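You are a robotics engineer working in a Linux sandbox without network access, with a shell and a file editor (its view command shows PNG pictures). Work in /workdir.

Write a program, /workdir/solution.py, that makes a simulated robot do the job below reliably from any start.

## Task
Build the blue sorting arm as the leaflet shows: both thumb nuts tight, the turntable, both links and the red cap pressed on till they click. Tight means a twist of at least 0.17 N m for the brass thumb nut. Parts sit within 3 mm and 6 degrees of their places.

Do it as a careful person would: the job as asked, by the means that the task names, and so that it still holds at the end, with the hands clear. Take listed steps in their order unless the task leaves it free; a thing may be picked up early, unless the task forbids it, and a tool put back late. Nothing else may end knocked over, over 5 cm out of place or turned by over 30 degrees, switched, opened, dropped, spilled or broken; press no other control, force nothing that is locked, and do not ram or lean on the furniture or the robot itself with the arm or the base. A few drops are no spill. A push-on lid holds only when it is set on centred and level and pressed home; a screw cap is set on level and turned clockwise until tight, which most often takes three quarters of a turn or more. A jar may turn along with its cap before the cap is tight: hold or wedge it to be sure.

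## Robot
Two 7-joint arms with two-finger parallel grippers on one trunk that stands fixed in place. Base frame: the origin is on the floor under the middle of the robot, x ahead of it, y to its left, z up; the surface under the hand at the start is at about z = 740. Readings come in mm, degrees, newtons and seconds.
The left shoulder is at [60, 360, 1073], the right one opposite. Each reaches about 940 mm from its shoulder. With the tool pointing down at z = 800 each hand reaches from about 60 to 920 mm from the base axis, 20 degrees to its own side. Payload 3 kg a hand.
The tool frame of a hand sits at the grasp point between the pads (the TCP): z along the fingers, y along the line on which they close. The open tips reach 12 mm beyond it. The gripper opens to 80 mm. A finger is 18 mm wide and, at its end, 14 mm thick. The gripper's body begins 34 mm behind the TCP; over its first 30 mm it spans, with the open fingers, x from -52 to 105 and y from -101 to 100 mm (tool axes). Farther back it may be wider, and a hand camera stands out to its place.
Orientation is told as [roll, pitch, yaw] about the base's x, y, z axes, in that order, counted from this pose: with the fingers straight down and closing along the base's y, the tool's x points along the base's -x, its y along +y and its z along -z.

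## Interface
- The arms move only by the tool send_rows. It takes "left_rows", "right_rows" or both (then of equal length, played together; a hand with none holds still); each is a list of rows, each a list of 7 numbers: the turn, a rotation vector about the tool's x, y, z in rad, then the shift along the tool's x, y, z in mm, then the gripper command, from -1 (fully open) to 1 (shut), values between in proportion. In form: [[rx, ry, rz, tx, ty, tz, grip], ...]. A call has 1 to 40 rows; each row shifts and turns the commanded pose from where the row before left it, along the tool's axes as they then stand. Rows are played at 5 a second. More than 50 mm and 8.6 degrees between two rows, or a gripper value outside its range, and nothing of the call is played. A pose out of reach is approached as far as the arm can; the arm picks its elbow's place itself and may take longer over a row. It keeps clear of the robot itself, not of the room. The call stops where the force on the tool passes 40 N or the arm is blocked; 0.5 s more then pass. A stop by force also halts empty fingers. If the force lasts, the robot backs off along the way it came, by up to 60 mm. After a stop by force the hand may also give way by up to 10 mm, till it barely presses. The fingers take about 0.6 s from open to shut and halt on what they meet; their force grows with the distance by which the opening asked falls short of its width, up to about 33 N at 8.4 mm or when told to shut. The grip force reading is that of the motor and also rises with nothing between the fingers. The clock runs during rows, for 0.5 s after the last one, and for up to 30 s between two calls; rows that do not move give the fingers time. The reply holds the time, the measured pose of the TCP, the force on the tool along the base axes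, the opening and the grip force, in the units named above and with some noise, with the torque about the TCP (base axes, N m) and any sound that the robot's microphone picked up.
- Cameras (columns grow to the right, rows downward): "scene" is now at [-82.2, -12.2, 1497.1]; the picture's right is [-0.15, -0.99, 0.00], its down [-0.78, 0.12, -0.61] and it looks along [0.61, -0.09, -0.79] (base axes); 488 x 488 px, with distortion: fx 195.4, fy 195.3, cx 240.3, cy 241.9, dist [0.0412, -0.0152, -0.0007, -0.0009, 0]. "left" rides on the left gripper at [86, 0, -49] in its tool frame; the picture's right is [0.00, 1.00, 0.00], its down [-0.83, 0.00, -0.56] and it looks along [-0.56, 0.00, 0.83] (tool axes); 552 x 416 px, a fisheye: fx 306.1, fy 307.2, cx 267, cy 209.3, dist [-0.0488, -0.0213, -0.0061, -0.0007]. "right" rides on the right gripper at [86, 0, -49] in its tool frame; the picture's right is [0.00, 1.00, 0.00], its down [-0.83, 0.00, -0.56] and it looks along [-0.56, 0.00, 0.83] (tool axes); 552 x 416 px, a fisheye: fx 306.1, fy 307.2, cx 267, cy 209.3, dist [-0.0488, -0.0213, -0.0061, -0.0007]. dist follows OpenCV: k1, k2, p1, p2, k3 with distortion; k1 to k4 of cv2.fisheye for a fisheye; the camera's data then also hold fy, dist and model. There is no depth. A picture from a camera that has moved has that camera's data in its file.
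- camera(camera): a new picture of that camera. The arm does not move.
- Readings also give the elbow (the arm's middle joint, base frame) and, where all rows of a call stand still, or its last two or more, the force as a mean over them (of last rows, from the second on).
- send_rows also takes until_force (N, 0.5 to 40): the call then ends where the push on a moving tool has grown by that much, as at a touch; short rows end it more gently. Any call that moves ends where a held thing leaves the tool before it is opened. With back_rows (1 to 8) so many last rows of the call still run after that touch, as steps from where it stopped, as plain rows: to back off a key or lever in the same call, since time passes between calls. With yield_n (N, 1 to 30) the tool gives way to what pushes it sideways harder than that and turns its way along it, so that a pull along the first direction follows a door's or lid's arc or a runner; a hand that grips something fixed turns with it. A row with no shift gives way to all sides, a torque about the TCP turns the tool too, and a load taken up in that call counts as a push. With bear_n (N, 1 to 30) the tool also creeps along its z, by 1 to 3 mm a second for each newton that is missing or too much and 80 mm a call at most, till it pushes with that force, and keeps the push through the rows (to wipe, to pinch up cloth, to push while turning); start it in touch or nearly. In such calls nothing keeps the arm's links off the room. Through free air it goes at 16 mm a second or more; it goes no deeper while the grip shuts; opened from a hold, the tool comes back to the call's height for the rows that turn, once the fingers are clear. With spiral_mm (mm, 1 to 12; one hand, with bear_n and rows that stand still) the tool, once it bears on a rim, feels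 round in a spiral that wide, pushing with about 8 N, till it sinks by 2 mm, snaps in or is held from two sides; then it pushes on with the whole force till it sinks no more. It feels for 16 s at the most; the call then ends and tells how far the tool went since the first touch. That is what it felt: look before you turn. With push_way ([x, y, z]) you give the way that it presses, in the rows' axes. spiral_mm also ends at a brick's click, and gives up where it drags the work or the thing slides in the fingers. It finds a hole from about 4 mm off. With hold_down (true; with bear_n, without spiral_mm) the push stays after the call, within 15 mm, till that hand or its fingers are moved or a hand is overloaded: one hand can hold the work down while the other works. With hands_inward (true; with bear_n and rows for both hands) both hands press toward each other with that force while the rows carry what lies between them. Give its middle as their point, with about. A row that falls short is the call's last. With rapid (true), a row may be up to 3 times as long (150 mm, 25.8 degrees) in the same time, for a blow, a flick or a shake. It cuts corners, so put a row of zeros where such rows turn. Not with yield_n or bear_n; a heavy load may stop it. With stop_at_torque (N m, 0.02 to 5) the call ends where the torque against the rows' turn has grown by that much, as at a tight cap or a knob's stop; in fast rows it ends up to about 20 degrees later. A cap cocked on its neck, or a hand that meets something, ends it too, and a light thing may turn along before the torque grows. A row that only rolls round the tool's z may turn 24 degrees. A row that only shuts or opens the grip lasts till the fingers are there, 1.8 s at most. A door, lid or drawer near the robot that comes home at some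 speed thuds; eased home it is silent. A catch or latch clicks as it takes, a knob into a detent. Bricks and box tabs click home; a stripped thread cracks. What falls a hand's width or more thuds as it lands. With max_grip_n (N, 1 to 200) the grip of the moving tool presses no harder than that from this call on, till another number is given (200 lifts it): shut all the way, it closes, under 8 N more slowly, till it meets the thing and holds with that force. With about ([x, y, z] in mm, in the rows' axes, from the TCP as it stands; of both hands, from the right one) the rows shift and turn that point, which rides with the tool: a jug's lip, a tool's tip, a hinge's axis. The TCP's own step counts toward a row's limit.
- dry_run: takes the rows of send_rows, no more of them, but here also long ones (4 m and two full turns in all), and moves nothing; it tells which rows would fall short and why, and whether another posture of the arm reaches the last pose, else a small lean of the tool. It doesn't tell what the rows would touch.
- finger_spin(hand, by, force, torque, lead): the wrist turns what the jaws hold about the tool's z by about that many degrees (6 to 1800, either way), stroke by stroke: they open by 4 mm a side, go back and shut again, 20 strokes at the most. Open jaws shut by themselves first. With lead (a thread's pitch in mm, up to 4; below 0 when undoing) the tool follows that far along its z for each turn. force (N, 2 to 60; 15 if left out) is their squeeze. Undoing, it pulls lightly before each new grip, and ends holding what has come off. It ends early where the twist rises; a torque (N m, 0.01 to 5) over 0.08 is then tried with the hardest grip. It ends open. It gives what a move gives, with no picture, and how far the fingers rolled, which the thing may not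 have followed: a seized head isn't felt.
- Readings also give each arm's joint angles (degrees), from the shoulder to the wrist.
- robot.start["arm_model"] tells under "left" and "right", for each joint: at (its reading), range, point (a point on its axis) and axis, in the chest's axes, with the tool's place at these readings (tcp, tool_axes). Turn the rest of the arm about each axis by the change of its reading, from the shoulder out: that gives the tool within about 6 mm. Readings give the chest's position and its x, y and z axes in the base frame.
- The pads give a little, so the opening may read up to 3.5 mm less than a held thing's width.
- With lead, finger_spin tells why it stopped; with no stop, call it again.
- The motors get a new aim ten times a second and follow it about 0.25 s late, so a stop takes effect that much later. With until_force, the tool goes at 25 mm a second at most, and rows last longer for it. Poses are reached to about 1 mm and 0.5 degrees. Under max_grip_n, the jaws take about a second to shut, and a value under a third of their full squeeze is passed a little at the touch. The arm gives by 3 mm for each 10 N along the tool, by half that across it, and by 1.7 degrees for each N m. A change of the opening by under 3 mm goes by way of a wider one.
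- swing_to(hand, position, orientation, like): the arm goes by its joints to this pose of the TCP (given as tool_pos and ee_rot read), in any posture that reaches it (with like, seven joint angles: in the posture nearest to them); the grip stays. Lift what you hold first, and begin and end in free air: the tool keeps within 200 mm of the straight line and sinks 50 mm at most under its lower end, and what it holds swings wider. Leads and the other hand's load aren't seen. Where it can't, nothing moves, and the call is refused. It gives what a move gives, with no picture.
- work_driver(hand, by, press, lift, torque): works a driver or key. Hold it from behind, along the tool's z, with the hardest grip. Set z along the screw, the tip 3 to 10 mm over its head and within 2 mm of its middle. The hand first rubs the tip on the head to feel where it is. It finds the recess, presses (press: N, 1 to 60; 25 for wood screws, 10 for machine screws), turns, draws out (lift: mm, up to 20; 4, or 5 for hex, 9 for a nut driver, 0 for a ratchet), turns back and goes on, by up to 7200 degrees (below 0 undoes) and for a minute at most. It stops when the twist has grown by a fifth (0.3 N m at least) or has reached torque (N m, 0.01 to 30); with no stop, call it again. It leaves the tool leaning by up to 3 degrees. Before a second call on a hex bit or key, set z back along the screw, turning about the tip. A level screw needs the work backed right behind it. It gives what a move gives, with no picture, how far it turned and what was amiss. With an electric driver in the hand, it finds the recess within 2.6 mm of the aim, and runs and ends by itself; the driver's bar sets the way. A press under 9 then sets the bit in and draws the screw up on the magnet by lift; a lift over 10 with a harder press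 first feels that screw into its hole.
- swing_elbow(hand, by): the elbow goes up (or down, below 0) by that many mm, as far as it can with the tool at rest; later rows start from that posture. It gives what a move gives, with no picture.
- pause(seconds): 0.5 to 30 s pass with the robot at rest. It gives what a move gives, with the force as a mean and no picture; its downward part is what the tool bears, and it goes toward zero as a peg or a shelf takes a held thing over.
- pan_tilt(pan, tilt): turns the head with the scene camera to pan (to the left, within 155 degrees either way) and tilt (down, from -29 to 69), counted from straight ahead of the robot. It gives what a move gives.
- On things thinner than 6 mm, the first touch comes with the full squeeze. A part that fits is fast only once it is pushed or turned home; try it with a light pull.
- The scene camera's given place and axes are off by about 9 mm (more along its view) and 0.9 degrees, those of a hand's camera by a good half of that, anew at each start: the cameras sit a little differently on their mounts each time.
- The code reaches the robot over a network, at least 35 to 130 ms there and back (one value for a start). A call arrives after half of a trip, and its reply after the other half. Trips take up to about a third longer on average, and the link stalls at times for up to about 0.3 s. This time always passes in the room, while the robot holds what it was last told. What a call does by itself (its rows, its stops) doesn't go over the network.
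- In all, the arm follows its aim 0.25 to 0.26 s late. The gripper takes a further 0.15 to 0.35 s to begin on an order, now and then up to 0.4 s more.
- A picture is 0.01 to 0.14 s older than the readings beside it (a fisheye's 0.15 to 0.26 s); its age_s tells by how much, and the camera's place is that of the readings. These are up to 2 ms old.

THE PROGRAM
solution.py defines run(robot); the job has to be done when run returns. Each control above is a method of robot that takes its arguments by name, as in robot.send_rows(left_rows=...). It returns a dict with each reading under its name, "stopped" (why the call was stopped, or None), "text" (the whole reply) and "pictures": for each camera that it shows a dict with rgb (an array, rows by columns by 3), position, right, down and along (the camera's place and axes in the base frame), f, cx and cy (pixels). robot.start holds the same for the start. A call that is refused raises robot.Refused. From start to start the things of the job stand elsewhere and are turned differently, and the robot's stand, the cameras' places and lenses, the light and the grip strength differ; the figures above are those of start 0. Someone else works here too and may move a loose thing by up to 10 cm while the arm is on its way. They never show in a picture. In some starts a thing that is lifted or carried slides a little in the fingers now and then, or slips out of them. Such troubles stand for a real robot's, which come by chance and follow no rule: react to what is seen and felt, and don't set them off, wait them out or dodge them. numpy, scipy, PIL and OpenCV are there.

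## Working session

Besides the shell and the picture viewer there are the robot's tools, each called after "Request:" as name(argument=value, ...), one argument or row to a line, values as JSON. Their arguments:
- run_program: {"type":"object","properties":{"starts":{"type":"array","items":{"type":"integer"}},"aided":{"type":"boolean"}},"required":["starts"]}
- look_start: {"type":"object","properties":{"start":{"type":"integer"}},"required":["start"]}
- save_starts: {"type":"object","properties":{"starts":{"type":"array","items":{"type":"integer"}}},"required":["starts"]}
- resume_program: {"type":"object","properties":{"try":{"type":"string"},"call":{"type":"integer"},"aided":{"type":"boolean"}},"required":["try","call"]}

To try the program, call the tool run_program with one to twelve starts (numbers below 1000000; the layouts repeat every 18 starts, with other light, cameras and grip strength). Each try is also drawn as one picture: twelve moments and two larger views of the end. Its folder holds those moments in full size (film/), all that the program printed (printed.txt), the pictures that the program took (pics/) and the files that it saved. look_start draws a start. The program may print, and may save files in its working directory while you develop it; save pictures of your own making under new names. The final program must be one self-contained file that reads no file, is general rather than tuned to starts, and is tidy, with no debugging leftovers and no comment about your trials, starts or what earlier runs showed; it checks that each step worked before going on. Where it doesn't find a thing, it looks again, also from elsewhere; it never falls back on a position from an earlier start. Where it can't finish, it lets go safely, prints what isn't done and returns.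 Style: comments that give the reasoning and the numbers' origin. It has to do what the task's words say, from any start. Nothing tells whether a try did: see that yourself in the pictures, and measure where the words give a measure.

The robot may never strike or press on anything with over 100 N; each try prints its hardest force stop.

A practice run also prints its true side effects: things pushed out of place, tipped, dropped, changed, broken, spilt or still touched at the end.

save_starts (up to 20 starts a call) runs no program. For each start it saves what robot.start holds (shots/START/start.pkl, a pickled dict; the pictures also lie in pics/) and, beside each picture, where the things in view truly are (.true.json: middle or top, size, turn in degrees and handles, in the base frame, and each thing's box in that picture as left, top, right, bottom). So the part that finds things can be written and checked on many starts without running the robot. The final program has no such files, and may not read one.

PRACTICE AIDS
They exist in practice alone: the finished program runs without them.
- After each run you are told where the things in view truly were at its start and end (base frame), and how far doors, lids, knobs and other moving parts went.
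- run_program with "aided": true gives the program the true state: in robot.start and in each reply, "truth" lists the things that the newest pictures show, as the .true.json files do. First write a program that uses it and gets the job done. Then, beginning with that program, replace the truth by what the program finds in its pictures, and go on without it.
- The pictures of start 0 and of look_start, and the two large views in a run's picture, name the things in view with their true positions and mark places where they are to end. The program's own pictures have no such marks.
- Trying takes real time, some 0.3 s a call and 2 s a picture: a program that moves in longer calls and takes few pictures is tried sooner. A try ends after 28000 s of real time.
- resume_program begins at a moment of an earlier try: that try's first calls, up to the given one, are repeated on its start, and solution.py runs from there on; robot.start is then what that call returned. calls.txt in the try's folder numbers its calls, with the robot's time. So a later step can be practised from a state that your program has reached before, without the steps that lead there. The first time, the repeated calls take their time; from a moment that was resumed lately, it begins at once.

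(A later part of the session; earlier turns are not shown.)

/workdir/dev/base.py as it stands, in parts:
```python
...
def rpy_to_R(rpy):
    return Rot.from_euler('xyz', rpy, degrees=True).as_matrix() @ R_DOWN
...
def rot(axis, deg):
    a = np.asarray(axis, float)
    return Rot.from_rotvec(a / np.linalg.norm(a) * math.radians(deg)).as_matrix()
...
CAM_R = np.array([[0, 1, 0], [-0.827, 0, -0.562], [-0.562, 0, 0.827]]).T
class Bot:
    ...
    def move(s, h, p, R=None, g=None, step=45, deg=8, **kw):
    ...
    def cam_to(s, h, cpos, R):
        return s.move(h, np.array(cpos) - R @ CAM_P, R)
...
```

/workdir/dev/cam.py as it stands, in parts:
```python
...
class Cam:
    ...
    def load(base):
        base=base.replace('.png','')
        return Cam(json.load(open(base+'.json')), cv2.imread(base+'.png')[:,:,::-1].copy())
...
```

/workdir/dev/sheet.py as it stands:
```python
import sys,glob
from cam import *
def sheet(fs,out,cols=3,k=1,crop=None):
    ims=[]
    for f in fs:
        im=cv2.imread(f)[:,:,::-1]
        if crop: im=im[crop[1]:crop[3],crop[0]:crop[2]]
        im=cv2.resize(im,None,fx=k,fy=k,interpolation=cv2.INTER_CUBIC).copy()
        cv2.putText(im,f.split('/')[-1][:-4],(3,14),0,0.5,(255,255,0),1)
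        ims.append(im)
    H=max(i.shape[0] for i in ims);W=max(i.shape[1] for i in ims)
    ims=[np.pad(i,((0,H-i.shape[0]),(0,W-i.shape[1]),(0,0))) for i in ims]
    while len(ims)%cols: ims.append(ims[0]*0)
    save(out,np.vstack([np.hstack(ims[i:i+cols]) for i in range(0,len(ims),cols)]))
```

View /workdir/v/a.png

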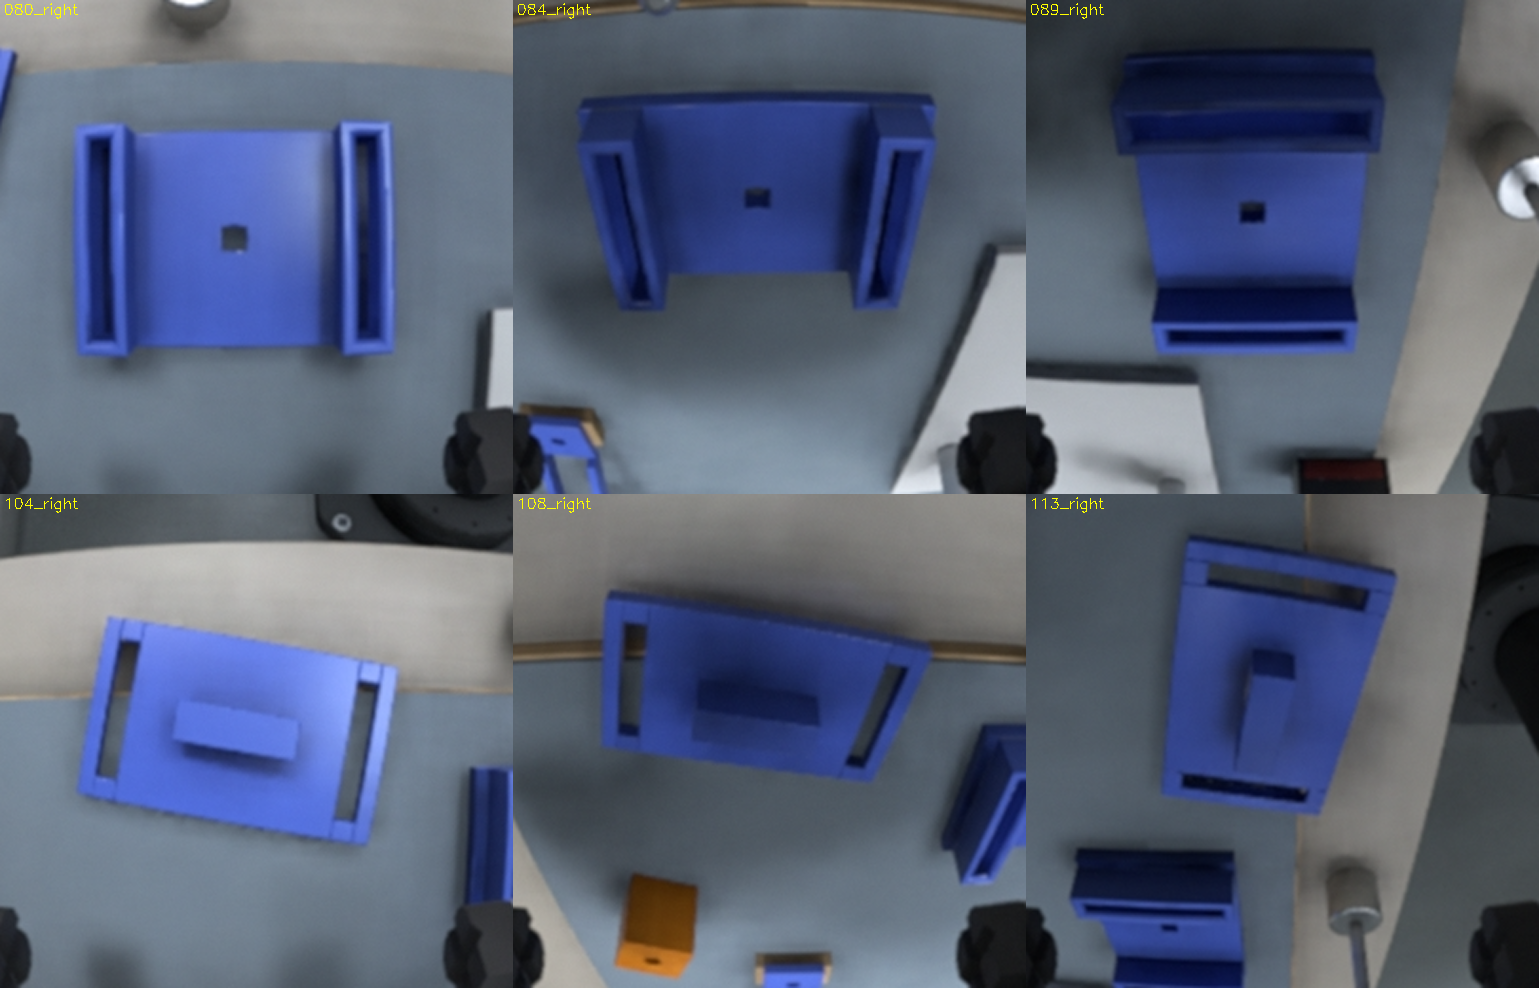

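View /workdir/v/b.png

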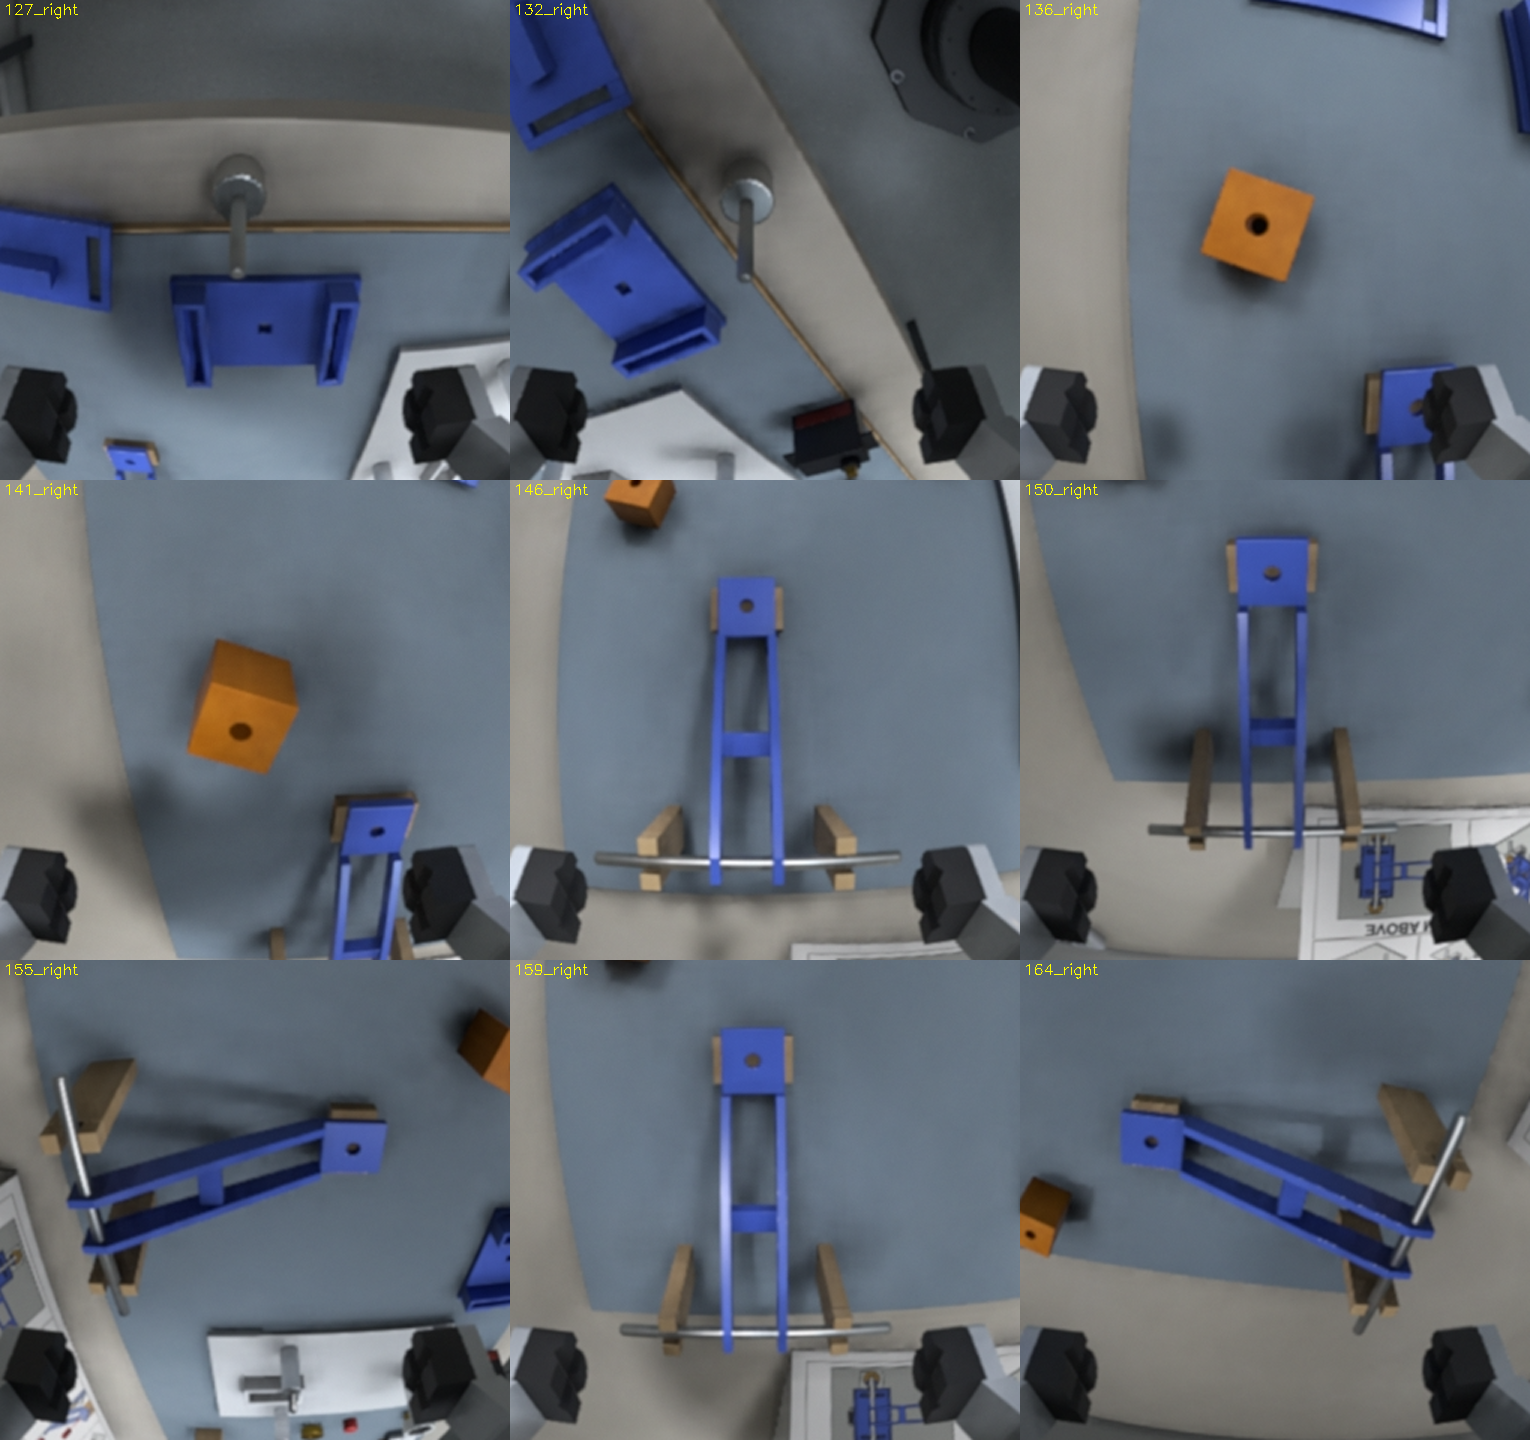

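View /workdir/v/c.png

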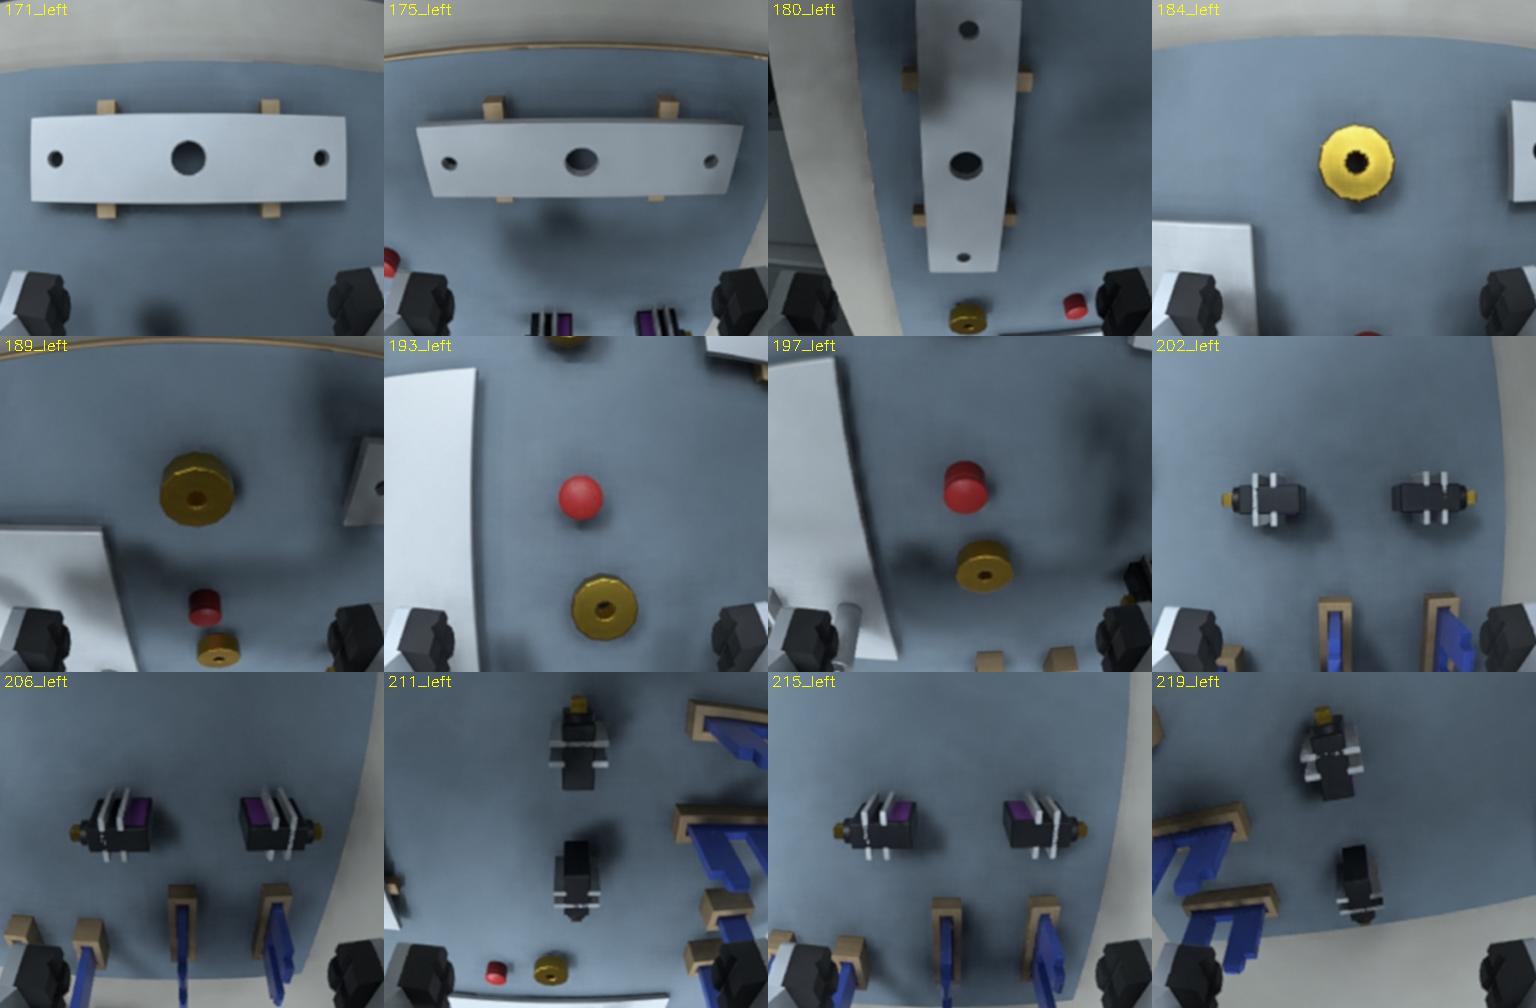

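View /workdir/v/d.png

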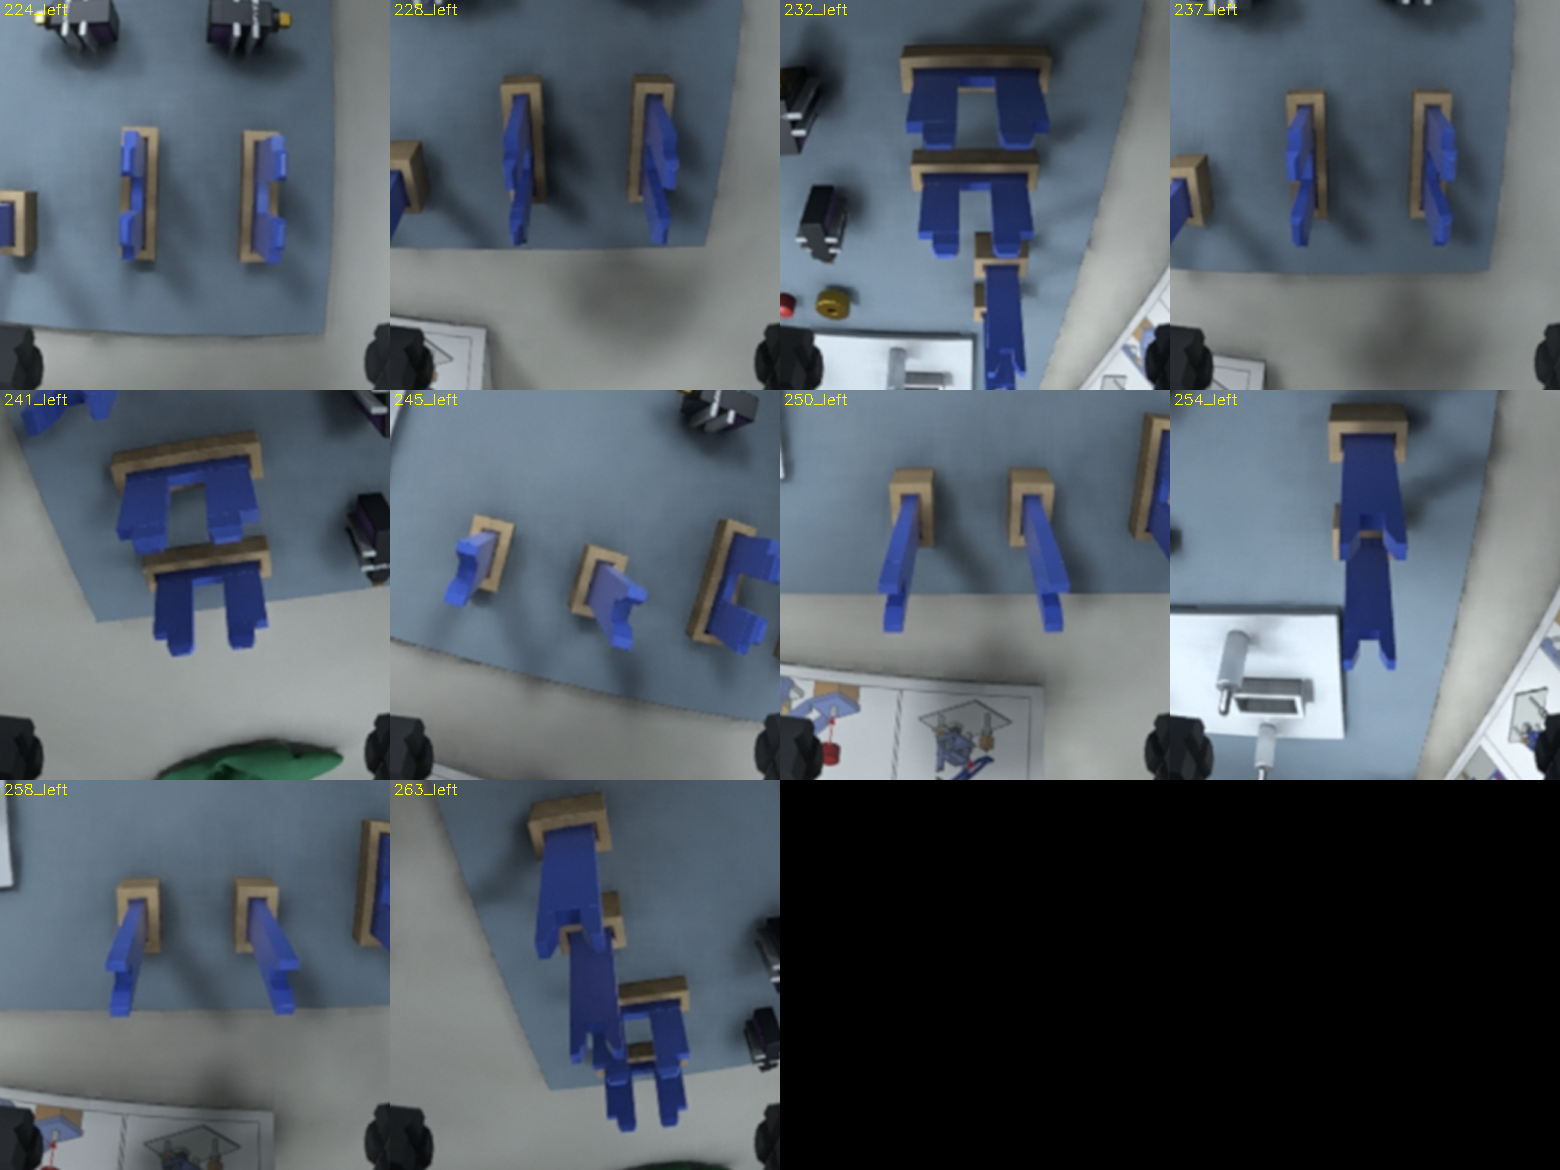

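```bash
cd /workdir; cat > dev/t1.py <<'E'
def run(robot):
    b = Bot(robot)
    def show(tag):
        print(tag,b.last['clock'],b.last['right_tool_pos'],b.last['right_ee_rot'],b.last['right_force'],b.last['right_opening'],b.last['right_finger_force'])
    def rows(r,**k):
        b.last=robot.send_rows(right_rows=r,**k)
    b.move('left',[450,300,1000])
    b.move('right',[600,-100,950]); show('arr')
    for i in range(3):
        b.last=robot.pause(seconds=0.5); show('pause')
    for i in range(2):
        rows([[0,0,0,0,0,0,-1]]); show('zero')
    print(b.last['text'])
    for d in [.3]*6+[-.3]*6:
        rows([[0,0,0,d,d,d,-1]]); show(d)
    for d in [2,2,-2,-2,10,-10]:
        rows([[0,0,0,d,d,d,-1]]); show(d)
    for d in [.003]*3+[-.003]*3:
        rows([[d,d,d,0,0,0,-1]]); show(d)
    b.move('right',[550,-30,980],rpy_to_R([0,0,0]))
    T=np.array([550,-30,1000.])
    for g in (-1,0.5,1):
        rows([[0,0,0,0,0,0,g]]); b.grip['right']=g; show('grip')
        robot.camera(camera='right')
    rows([[0,0,0,0,0,0,0.0]]); b.grip['right']=0.0; show('grip')
    robot.camera(camera='right')
    R=rot([0,0,1],-90)@rpy_to_R([0,-45,0])
    b.move('left',[550,300,1000],R)
    b.cam_to('left',T-R@CAM_R[:,2]*260,R)
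    for yaw in (0,45,90,135):
        b.move('right',[550,-30,980],rpy_to_R([0,0,yaw])); b.last=robot.pause(seconds=0.5); show(yaw)
        p=robot.camera(camera='left')
    b.move('right',[550,-30,980],rpy_to_R([0,0,90]))
    b.cam_to('left',T-R@CAM_R[:,2]*170-[0,0,20],R)
    b.last=robot.pause(seconds=0.5); show(90)
    p=robot.camera(camera='left')
    print(robot.dry_run(right_rows=[[0,0,0,-600,0,0,0]]))
E
cat dev/base.py dev/t1.py > solution.py
```

```text
(no output)
```

Request:
run_program(
  starts=[1],
)

```text
start 1: the program ran to its end; ended at 53 s after 59 calls; force stops 0; side effects: none; picture: runs/006_start1/film.png
truly, at the start (base frame, mm): large servo middle [436.0, -96.0, 773.0], turned -95.0 degrees; white clamp plate middle [465.0, 140.0, 759.0], turned -90.0 degrees; blue side plate middle [680.0, 205.0, 778.0], turned -90.0 degrees; small servo middle [600.0, 198.0, 763.0], turned -180.0 degrees; blue side plate middle [680.0, 150.0, 778.0], turned -90.0 degrees; small servo middle [600.0, 117.0, 763.0], turned 0.0 degrees; blue bridge middle [431.0, -347.0, 757.0], turned -101.0 degrees; round electromagnet middle [399.0, -251.0, 772.0], turned 156.0 degrees; wooden magnet head middle [535.0, -386.0, 764.0], turned 70.0 degrees; blue forearm middle [651.0, -330.0, 786.0], turned -90.0 degrees; brass thumb nut middle [583.0, 30.0, 756.0], turned 5.0 degrees; brass thumb nut middle [469.0, 16.0, 756.0], turned 94.0 degrees; blue turntable middle [470.0, -240.0, 759.0], turned -90.0 degrees; blue forked link middle [695.0, 90.0, 791.0], turned -180.0 degrees; blue forked link middle [695.0, 40.0, 791.0], turned 0.0 degrees; red end cap middle [542.0, 21.0, 756.0], turned -162.0 degrees
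truly, at the end (base frame, mm): large servo middle [436.0, -96.0, 773.0], turned -95.0 degrees; white clamp plate middle [465.0, 140.0, 759.0], turned -90.0 degrees; blue side plate middle [680.0, 205.0, 778.0], turned -90.0 degrees; small servo middle [600.0, 198.0, 763.0], turned -180.0 degrees; blue side plate middle [680.0, 150.0, 778.0], turned -90.0 degrees; small servo middle [600.0, 117.0, 763.0], turned 0.0 degrees; blue bridge middle [431.0, -347.0, 757.0], turned -101.0 degrees; round electromagnet middle [399.0, -251.0, 772.0], turned 156.0 degrees; wooden magnet head middle [535.0, -386.0, 764.0], turned 70.0 degrees; blue forearm middle [651.0, -330.0, 786.0], turned -90.0 degrees; brass thumb nut middle [583.0, 30.0, 756.0], turned 5.0 degrees; brass thumb nut middle [469.0, 16.0, 756.0], turned 94.0 degrees; blue turntable middle [470.0, -240.0, 759.0], turned -90.0 degrees; blue forked link middle [695.0, 90.0, 791.0], turned -180.0 degrees; blue forked link middle [695.0, 40.0, 791.0], turned 0.0 degrees; red end cap middle [542.0, 21.0, 756.0], turned -162.0 degrees
0.0, 0.0, 0.0] [-0.9, 0.3, 0.1] 79.8 0.2
0.3 13.3 [597.2, -97.6, 949.0] [0.0, 0.0, 0.0] [-0.1, 0.3, 0.2] 79.8 0.1
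-0.3 14.0 [598.1, -97.7, 947.7] [0.0, 0.0, 0.0] [-0.1, -0.1, 0.1] 79.8 0.0
-0.3 14.8 [598.1, -97.7, 947.9] [0.0, 0.0, 0.0] [-0.3, 0.5, -0.4] 79.8 0.2
-0.3 15.6 [598.4, -98.9, 949.2] [0.0, 0.0, 0.0] [-0.5, -0.5, 0.5] 79.8 0.0
-0.3 16.4 [599.0, -98.8, 949.1] [0.0, 0.0, 0.0] [-0.1, 0.3, 0.4] 79.8 0.1
-0.3 17.1 [598.2, -98.6, 950.1] [0.0, 0.0, 0.0] [0.3, 0.0, -0.6] 79.8 0.1
-0.3 17.9 [599.1, -99.8, 950.0] [0.0, 0.0, 0.0] [-0.5, 0.0, 0.2] 79.8 0.0
2 18.7 [597.0, -97.5, 947.7] [0.0, 0.0, 0.0] [0.0, 0.0, -0.2] 79.8 0.1
2 19.4 [594.8, -95.2, 944.8] [0.0, 0.0, 0.0] [0.1, -0.5, 0.2] 79.8 0.0
-2 20.2 [597.4, -97.2, 948.1] [0.0, 0.0, 0.0] [0.1, -0.1, 0.6] 79.8 0.1
-2 21.0 [599.2, -100.1, 949.6] [0.0, 0.0, 0.0] [-0.5, -0.4, 0.6] 79.8 0.1
10 21.7 [589.0, -90.4, 939.9] [0.0, 0.0, 0.0] [-0.7, 0.6, -0.5] 79.8 0.0
-10 22.5 [599.3, -99.1, 950.3] [0.0, 0.0, 0.1] [0.6, 0.1, -0.3] 79.8 0.1
0.003 23.3 [599.0, -99.3, 950.6] [0.0, 0.0, 0.0] [0.3, 0.1, 0.7] 79.8 0.1
0.003 24.0 [598.9, -99.5, 950.2] [-0.3, 0.6, -0.4] [-1.0, -0.4, -0.4] 79.8 0.1
0.003 24.8 [599.8, -99.3, 950.1] [-0.3, 0.6, -0.4] [-0.6, -0.4, 0.0] 79.8 0.0
-0.003 25.6 [599.7, -99.3, 950.2] [-0.3, 0.5, -0.4] [0.3, -0.1, -0.2] 79.8 0.0
-0.003 26.3 [599.8, -99.1, 950.4] [-0.3, 0.0, -0.4] [0.6, -0.5, 0.3] 79.8 0.1
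-0.003 27.1 [599.6, -99.9, 950.5] [0.0, 0.0, 0.1] [0.6, 0.1, -0.3] 79.8 0.1
grip 29.0 [550.3, -32.0, 980.0] [0.0, 0.0, 0.1] [-0.7, 0.4, 0.1] 79.8 0.1
grip 30.7 [550.3, -32.0, 980.0] [0.0, 0.0, 0.1] [-1.2, 0.4, -0.3] 19.7 0.2
grip 31.9 [550.3, -32.0, 980.0] [0.0, 0.0, 0.1] [0.3, 0.2, -0.2] 0.2 34.0
grip 33.4 [550.3, -32.0, 980.0] [0.0, 0.0, 0.1] [0.5, 0.3, -0.7] 40.1 0.0
0 40.0 [549.9, -29.2, 979.3] [0.0, 0.0, 0.1] [0.8, -0.7, 0.6] 40.1 0.1
45 43.0 [550.1, -28.0, 979.7] [0.0, 0.1, 44.8] [0.1, 0.3, -0.3] 40.1 0.1
90 45.9 [549.5, -30.9, 980.2] [0.0, 0.1, 90.0] [0.5, -0.8, -0.4] 40.1 0.0
135 48.9 [549.8, -29.9, 979.5] [-0.2, -0.1, 135.0] [0.2, -0.4, -0.4] 40.1 0.1
90 53.0 [550.6, -29.5, 979.4] [0.0, 0.2, 90.0] [-0.7, -0.1, 0.7] 40.1 0.1
{'stopped': None, 'text': 'right hand would fall short: row 1 (row 1: the arm would meet the other arm; short by 528.0 mm and 0.0 degrees; no clear posture reaches the last pose from here)', 'right hand would fall short': 'row 1 (row 1: the arm would meet the other arm; short by 528.0 mm and 0.0 degrees; no clear posture reaches the last pose from here)', 'pictures': {}}
```

```bash
cd /workdir; cut -c1-400 runs/006*/printed.txt | grep -v "^left_\|^chest\|^head" | head -60; cd dev; python3 -c "
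from sheet import *
fs=sorted(glob.glob('../runs/006_start1/pics/*.png'))[3:]
sheet(fs,'../v/a.png',3,1)
"
```

```text
arr 3.9 [598.1, -101.4, 950.0] [-0.2, 0.1, 0.0] [0.7, 0.0, 0.6] 79.8 0.0
pause 5.0 [598.8, -102.2, 949.9] [0.0, 0.0, 0.0] [-0.3, -0.1, 0.2] 79.8 0.1
pause 6.1 [598.8, -102.2, 949.9] [0.0, 0.0, 0.0] [0.4, -0.2, 0.5] 79.8 0.0
pause 7.1 [598.8, -102.2, 949.9] [0.0, 0.0, 0.0] [0.3, -0.9, 0.3] 79.8 0.1
zero 7.9 [598.8, -102.2, 949.9] [0.0, 0.0, 0.0] [0.1, 0.6, -0.1] 79.8 0.1
zero 8.7 [598.8, -102.2, 949.9] [0.0, 0.0, 0.0] [0.0, 0.0, 0.4] 79.8 0.0
clock: 8.7
right_tool_pos: [598.8, -102.2, 949.9]
right_ee_rot: [0.0, 0.0, 0.0]
right_force: [0.0, 0.0, 0.4]
right_mean force: [0.1, 0.15, -0.23]
right_ft_torque: [-0.03, 0.01, 0.02]
right_opening: 79.8
right_finger_force: 0.0
right_joint angles: [10.5, 17.1, 15.8, 115.5, -6.2, 48.2, 29.7]
right_elbow: [221.5, -308.3, 1351.4]
right joints allow a turn about the tool's z of: [90.0, -270.0]
0.3 9.4 [598.8, -101.1, 949.7] [0.0, 0.0, 0.0] [-1.3, -1.0, 0.6] 79.8 0.1
0.3 10.2 [597.8, -100.9, 950.1] [0.0, 0.0, 0.0] [0.5, -0.3, -0.9] 79.8 0.1
0.3 11.0 [597.8, -99.7, 948.8] [0.0, 0.0, 0.0] [0.0, -0.7, -0.3] 79.8 0.1
0.3 11.8 [598.1, -98.9, 948.8] [0.0, 0.0, 0.0] [-0.5, 0.2, -0.8] 79.8 0.0
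0.3 12.5 [598.2, -97.7, 949.0] [0.0, 0.0, 0.0] [-0.9, 0.3, 0.1] 79.8 0.2
0.3 13.3 [597.2, -97.6, 949.0] [0.0, 0.0, 0.0] [-0.1, 0.3, 0.2] 79.8 0.1
-0.3 14.0 [598.1, -97.7, 947.7] [0.0, 0.0, 0.0] [-0.1, -0.1, 0.1] 79.8 0.0
-0.3 14.8 [598.1, -97.7, 947.9] [0.0, 0.0, 0.0] [-0.3, 0.5, -0.4] 79.8 0.2
-0.3 15.6 [598.4, -98.9, 949.2] [0.0, 0.0, 0.0] [-0.5, -0.5, 0.5] 79.8 0.0
-0.3 16.4 [599.0, -98.8, 949.1] [0.0, 0.0, 0.0] [-0.1, 0.3, 0.4] 79.8 0.1
-0.3 17.1 [598.2, -98.6, 950.1] [0.0, 0.0, 0.0] [0.3, 0.0, -0.6] 79.8 0.1
-0.3 17.9 [599.1, -99.8, 950.0] [0.0, 0.0, 0.0] [-0.5, 0.0, 0.2] 79.8 0.0
2 18.7 [597.0, -97.5, 947.7] [0.0, 0.0, 0.0] [0.0, 0.0, -0.2] 79.8 0.1
2 19.4 [594.8, -95.2, 944.8] [0.0, 0.0, 0.0] [0.1, -0.5, 0.2] 79.8 0.0
-2 20.2 [597.4, -97.2, 948.1] [0.0, 0.0, 0.0] [0.1, -0.1, 0.6] 79.8 0.1
-2 21.0 [599.2, -100.1, 949.6] [0.0, 0.0, 0.0] [-0.5, -0.4, 0.6] 79.8 0.1
10 21.7 [589.0, -90.4, 939.9] [0.0, 0.0, 0.0] [-0.7, 0.6, -0.5] 79.8 0.0
-10 22.5 [599.3, -99.1, 950.3] [0.0, 0.0, 0.1] [0.6, 0.1, -0.3] 79.8 0.1
0.003 23.3 [599.0, -99.3, 950.6] [0.0, 0.0, 0.0] [0.3, 0.1, 0.7] 79.8 0.1
0.003 24.0 [598.9, -99.5, 950.2] [-0.3, 0.6, -0.4] [-1.0, -0.4, -0.4] 79.8 0.1
0.003 24.8 [599.8, -99.3, 950.1] [-0.3, 0.6, -0.4] [-0.6, -0.4, 0.0] 79.8 0.0
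-0.003 25.6 [599.7, -99.3, 950.2] [-0.3, 0.5, -0.4] [0.3, -0.1, -0.2] 79.8 0.0
-0.003 26.3 [599.8, -99.1, 950.4] [-0.3, 0.0, -0.4] [0.6, -0.5, 0.3] 79.8 0.1
-0.003 27.1 [599.6, -99.9, 950.5] [0.0, 0.0, 0.1] [0.6, 0.1, -0.3] 79.8 0.1
grip 29.0 [550.3, -32.0, 980.0] [0.0, 0.0, 0.1] [-0.7, 0.4, 0.1] 79.8 0.1
grip 30.7 [550.3, -32.0, 980.0] [0.0, 0.0, 0.1] [-1.2, 0.4, -0.3] 19.7 0.2
grip 31.9 [550.3, -32.0, 980.0] [0.0, 0.0, 0.1] [0.3, 0.2, -0.2] 0.2 34.0
grip 33.4 [550.3, -32.0, 980.0] [0.0, 0.0, 0.1] [0.5, 0.3, -0.7] 40.1 0.0
0 40.0 [549.9, -29.2, 979.3] [0.0, 0.0, 0.1] [0.8, -0.7, 0.6] 40.1 0.1
45 43.0 [550.1, -28.0, 979.7] [0.0, 0.1, 44.8] [0.1, 0.3, -0.3] 40.1 0.1
90 45.9 [549.5, -30.9, 980.2] [0.0, 0.1, 90.0] [0.5, -0.8, -0.4] 40.1 0.0
135 48.9 [549.8, -29.9, 979.5] [-0.2, -0.1, 135.0] [0.2, -0.4, -0.4] 40.1 0.1
90 53.0 [550.6, -29.5, 979.4] [0.0, 0.2, 90.0] [-0.7, -0.1, 0.7] 40.1 0.1
{'stopped': None, 'text': 'right hand would fall short: row 1 (row 1: the arm would meet the other arm; short by 528.0 mm and 0.0 degrees; no clear posture reaches the last pose from here)', 'right hand would fall short': 'row 1 (row 1: the arm would meet the other arm; short by 528.0 mm and 0.0 degrees; no clear posture reaches the last pose from here)', 'pictures': {}}
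```

View /workdir/v/a.png

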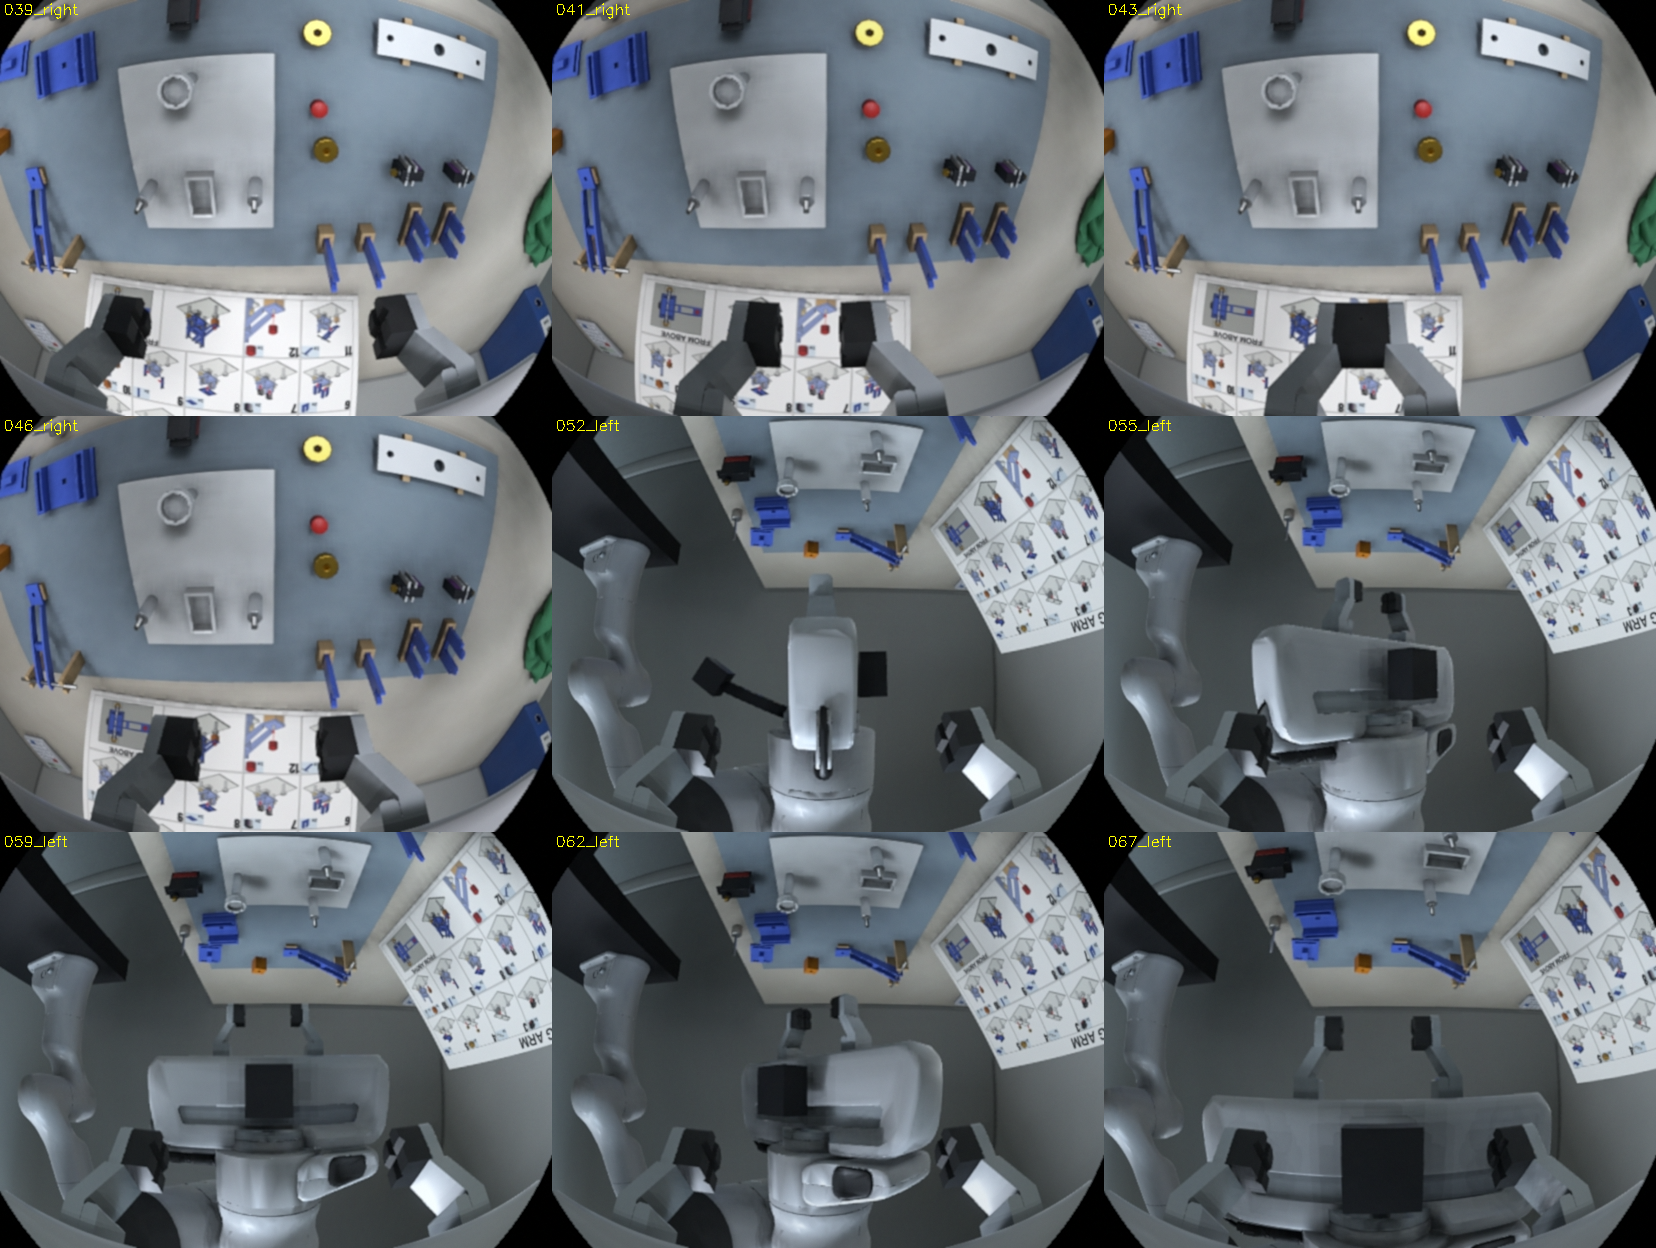

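```bash
cd /workdir/dev; python3 - <<'E'
import re,glob,ast
from cam import *
from base import *
L=[l for l in open('../runs/005_start1/printed.txt')]
fs=sorted(glob.glob('../runs/005_start1/pics/*.png'))[3:]
O=[]
for l,f in zip(L,fs):
    m=re.findall(r'\[[^\]]*\]',l); p=np.array(ast.literal_eval(m[2])); R=rpy_to_R(ast.literal_eval(m[3]))
    c=Cam.load(f)
    o=np.r_[R.T@(c.p-p), np.degrees(Rot.from_matrix(R.T@c.R@CAM_R.T).as_rotvec())]; O.append(o)
O=np.array(O); print(O[:12].round(2)); print(O[:34].mean(0),O[:34].std(0)); print(O[34:].mean(0),O[34:].std(0))
for f in sorted(glob.glob('../runs/006_start1/pics/*right.json')): print(open(f).read()[:150])
E
```

```text
[[ 8.602e+01  1.170e+00 -4.894e+01 -6.000e-02  1.000e-02 -8.000e-02]
 [ 8.636e+01  8.100e-01 -4.876e+01 -1.300e-01 -4.000e-02 -3.000e-02]
 [ 8.490e+01  5.700e-01 -4.894e+01 -8.000e-02 -1.000e-01  5.000e-02]
 [ 8.500e+01 -5.500e-01 -4.865e+01  5.000e-02 -9.000e-02  3.000e-02]
 [ 8.581e+01 -1.100e+00 -4.890e+01  9.000e-02 -0.000e+00 -3.000e-02]
 [ 8.478e+01  9.000e-02 -4.894e+01  3.000e-02 -1.700e-01  3.000e-02]
 [ 8.616e+01  1.280e+00 -4.850e+01 -1.100e-01 -5.000e-02 -2.000e-02]
 [ 8.677e+01  3.200e-01 -4.890e+01 -3.000e-02  1.100e-01 -1.000e-02]
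 [ 8.718e+01 -2.500e-01 -4.845e+01  4.000e-02  5.000e-02  6.000e-02]
 [ 8.651e+01  9.000e-01 -4.907e+01 -7.000e-02  7.000e-02  2.000e-02]
 [ 8.613e+01  1.280e+00 -4.857e+01 -7.000e-02 -3.000e-02 -7.000e-02]
 [ 8.617e+01  1.000e+00 -4.902e+01 -8.000e-02  1.000e-02  1.000e-02]]
[ 8.59537759e+01  6.28281537e-01 -4.87259522e+01 -5.60501451e-02
 -1.74247606e-02 -2.04404445e-03] [0.73510151 0.71129663 0.18260609 0.06161418 0.07515282 0.04341008]
[ 8.59558741e+01 -3.67291983e-01 -4.99686698e+01 -8.02981991e-02
 -9.82407295e-03 -4.43338697e-03] [0.44265447 0.2895244  0.16539436 0.05386635 0.07179805 0.03887417]
{"position": [403.3, -397.7, 1069.8], "right": [-0.0005, 1.0, 0.0017], "down": [0.8271, -0.0006, 0.5621], "along": [0.5621, 0.0017, -0.8271], "f": 306
{"position": [464.5, -30.9, 1028.8], "right": [-0.0009, 1.0, 0.0021], "down": [0.827, -0.0005, 0.5623], "along": [0.5623, 0.0023, -0.827], "f": 306.1,
{"position": [464.5, -30.9, 1028.9], "right": [-0.0009, 1.0, 0.0021], "down": [0.8269, -0.0005, 0.5623], "along": [0.5623, 0.0023, -0.8269], "f": 306.
{"position": [464.5, -30.9, 1028.8], "right": [-0.0009, 1.0, 0.0021], "down": [0.8269, -0.0004, 0.5623], "along": [0.5623, 0.0022, -0.8269], "f": 306.
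{"position": [464.5, -30.9, 1028.8], "right": [-0.0008, 1.0, 0.0021], "down": [0.8269, -0.0005, 0.5623], "along": [0.5623, 0.0022, -0.8269], "f": 306.
```

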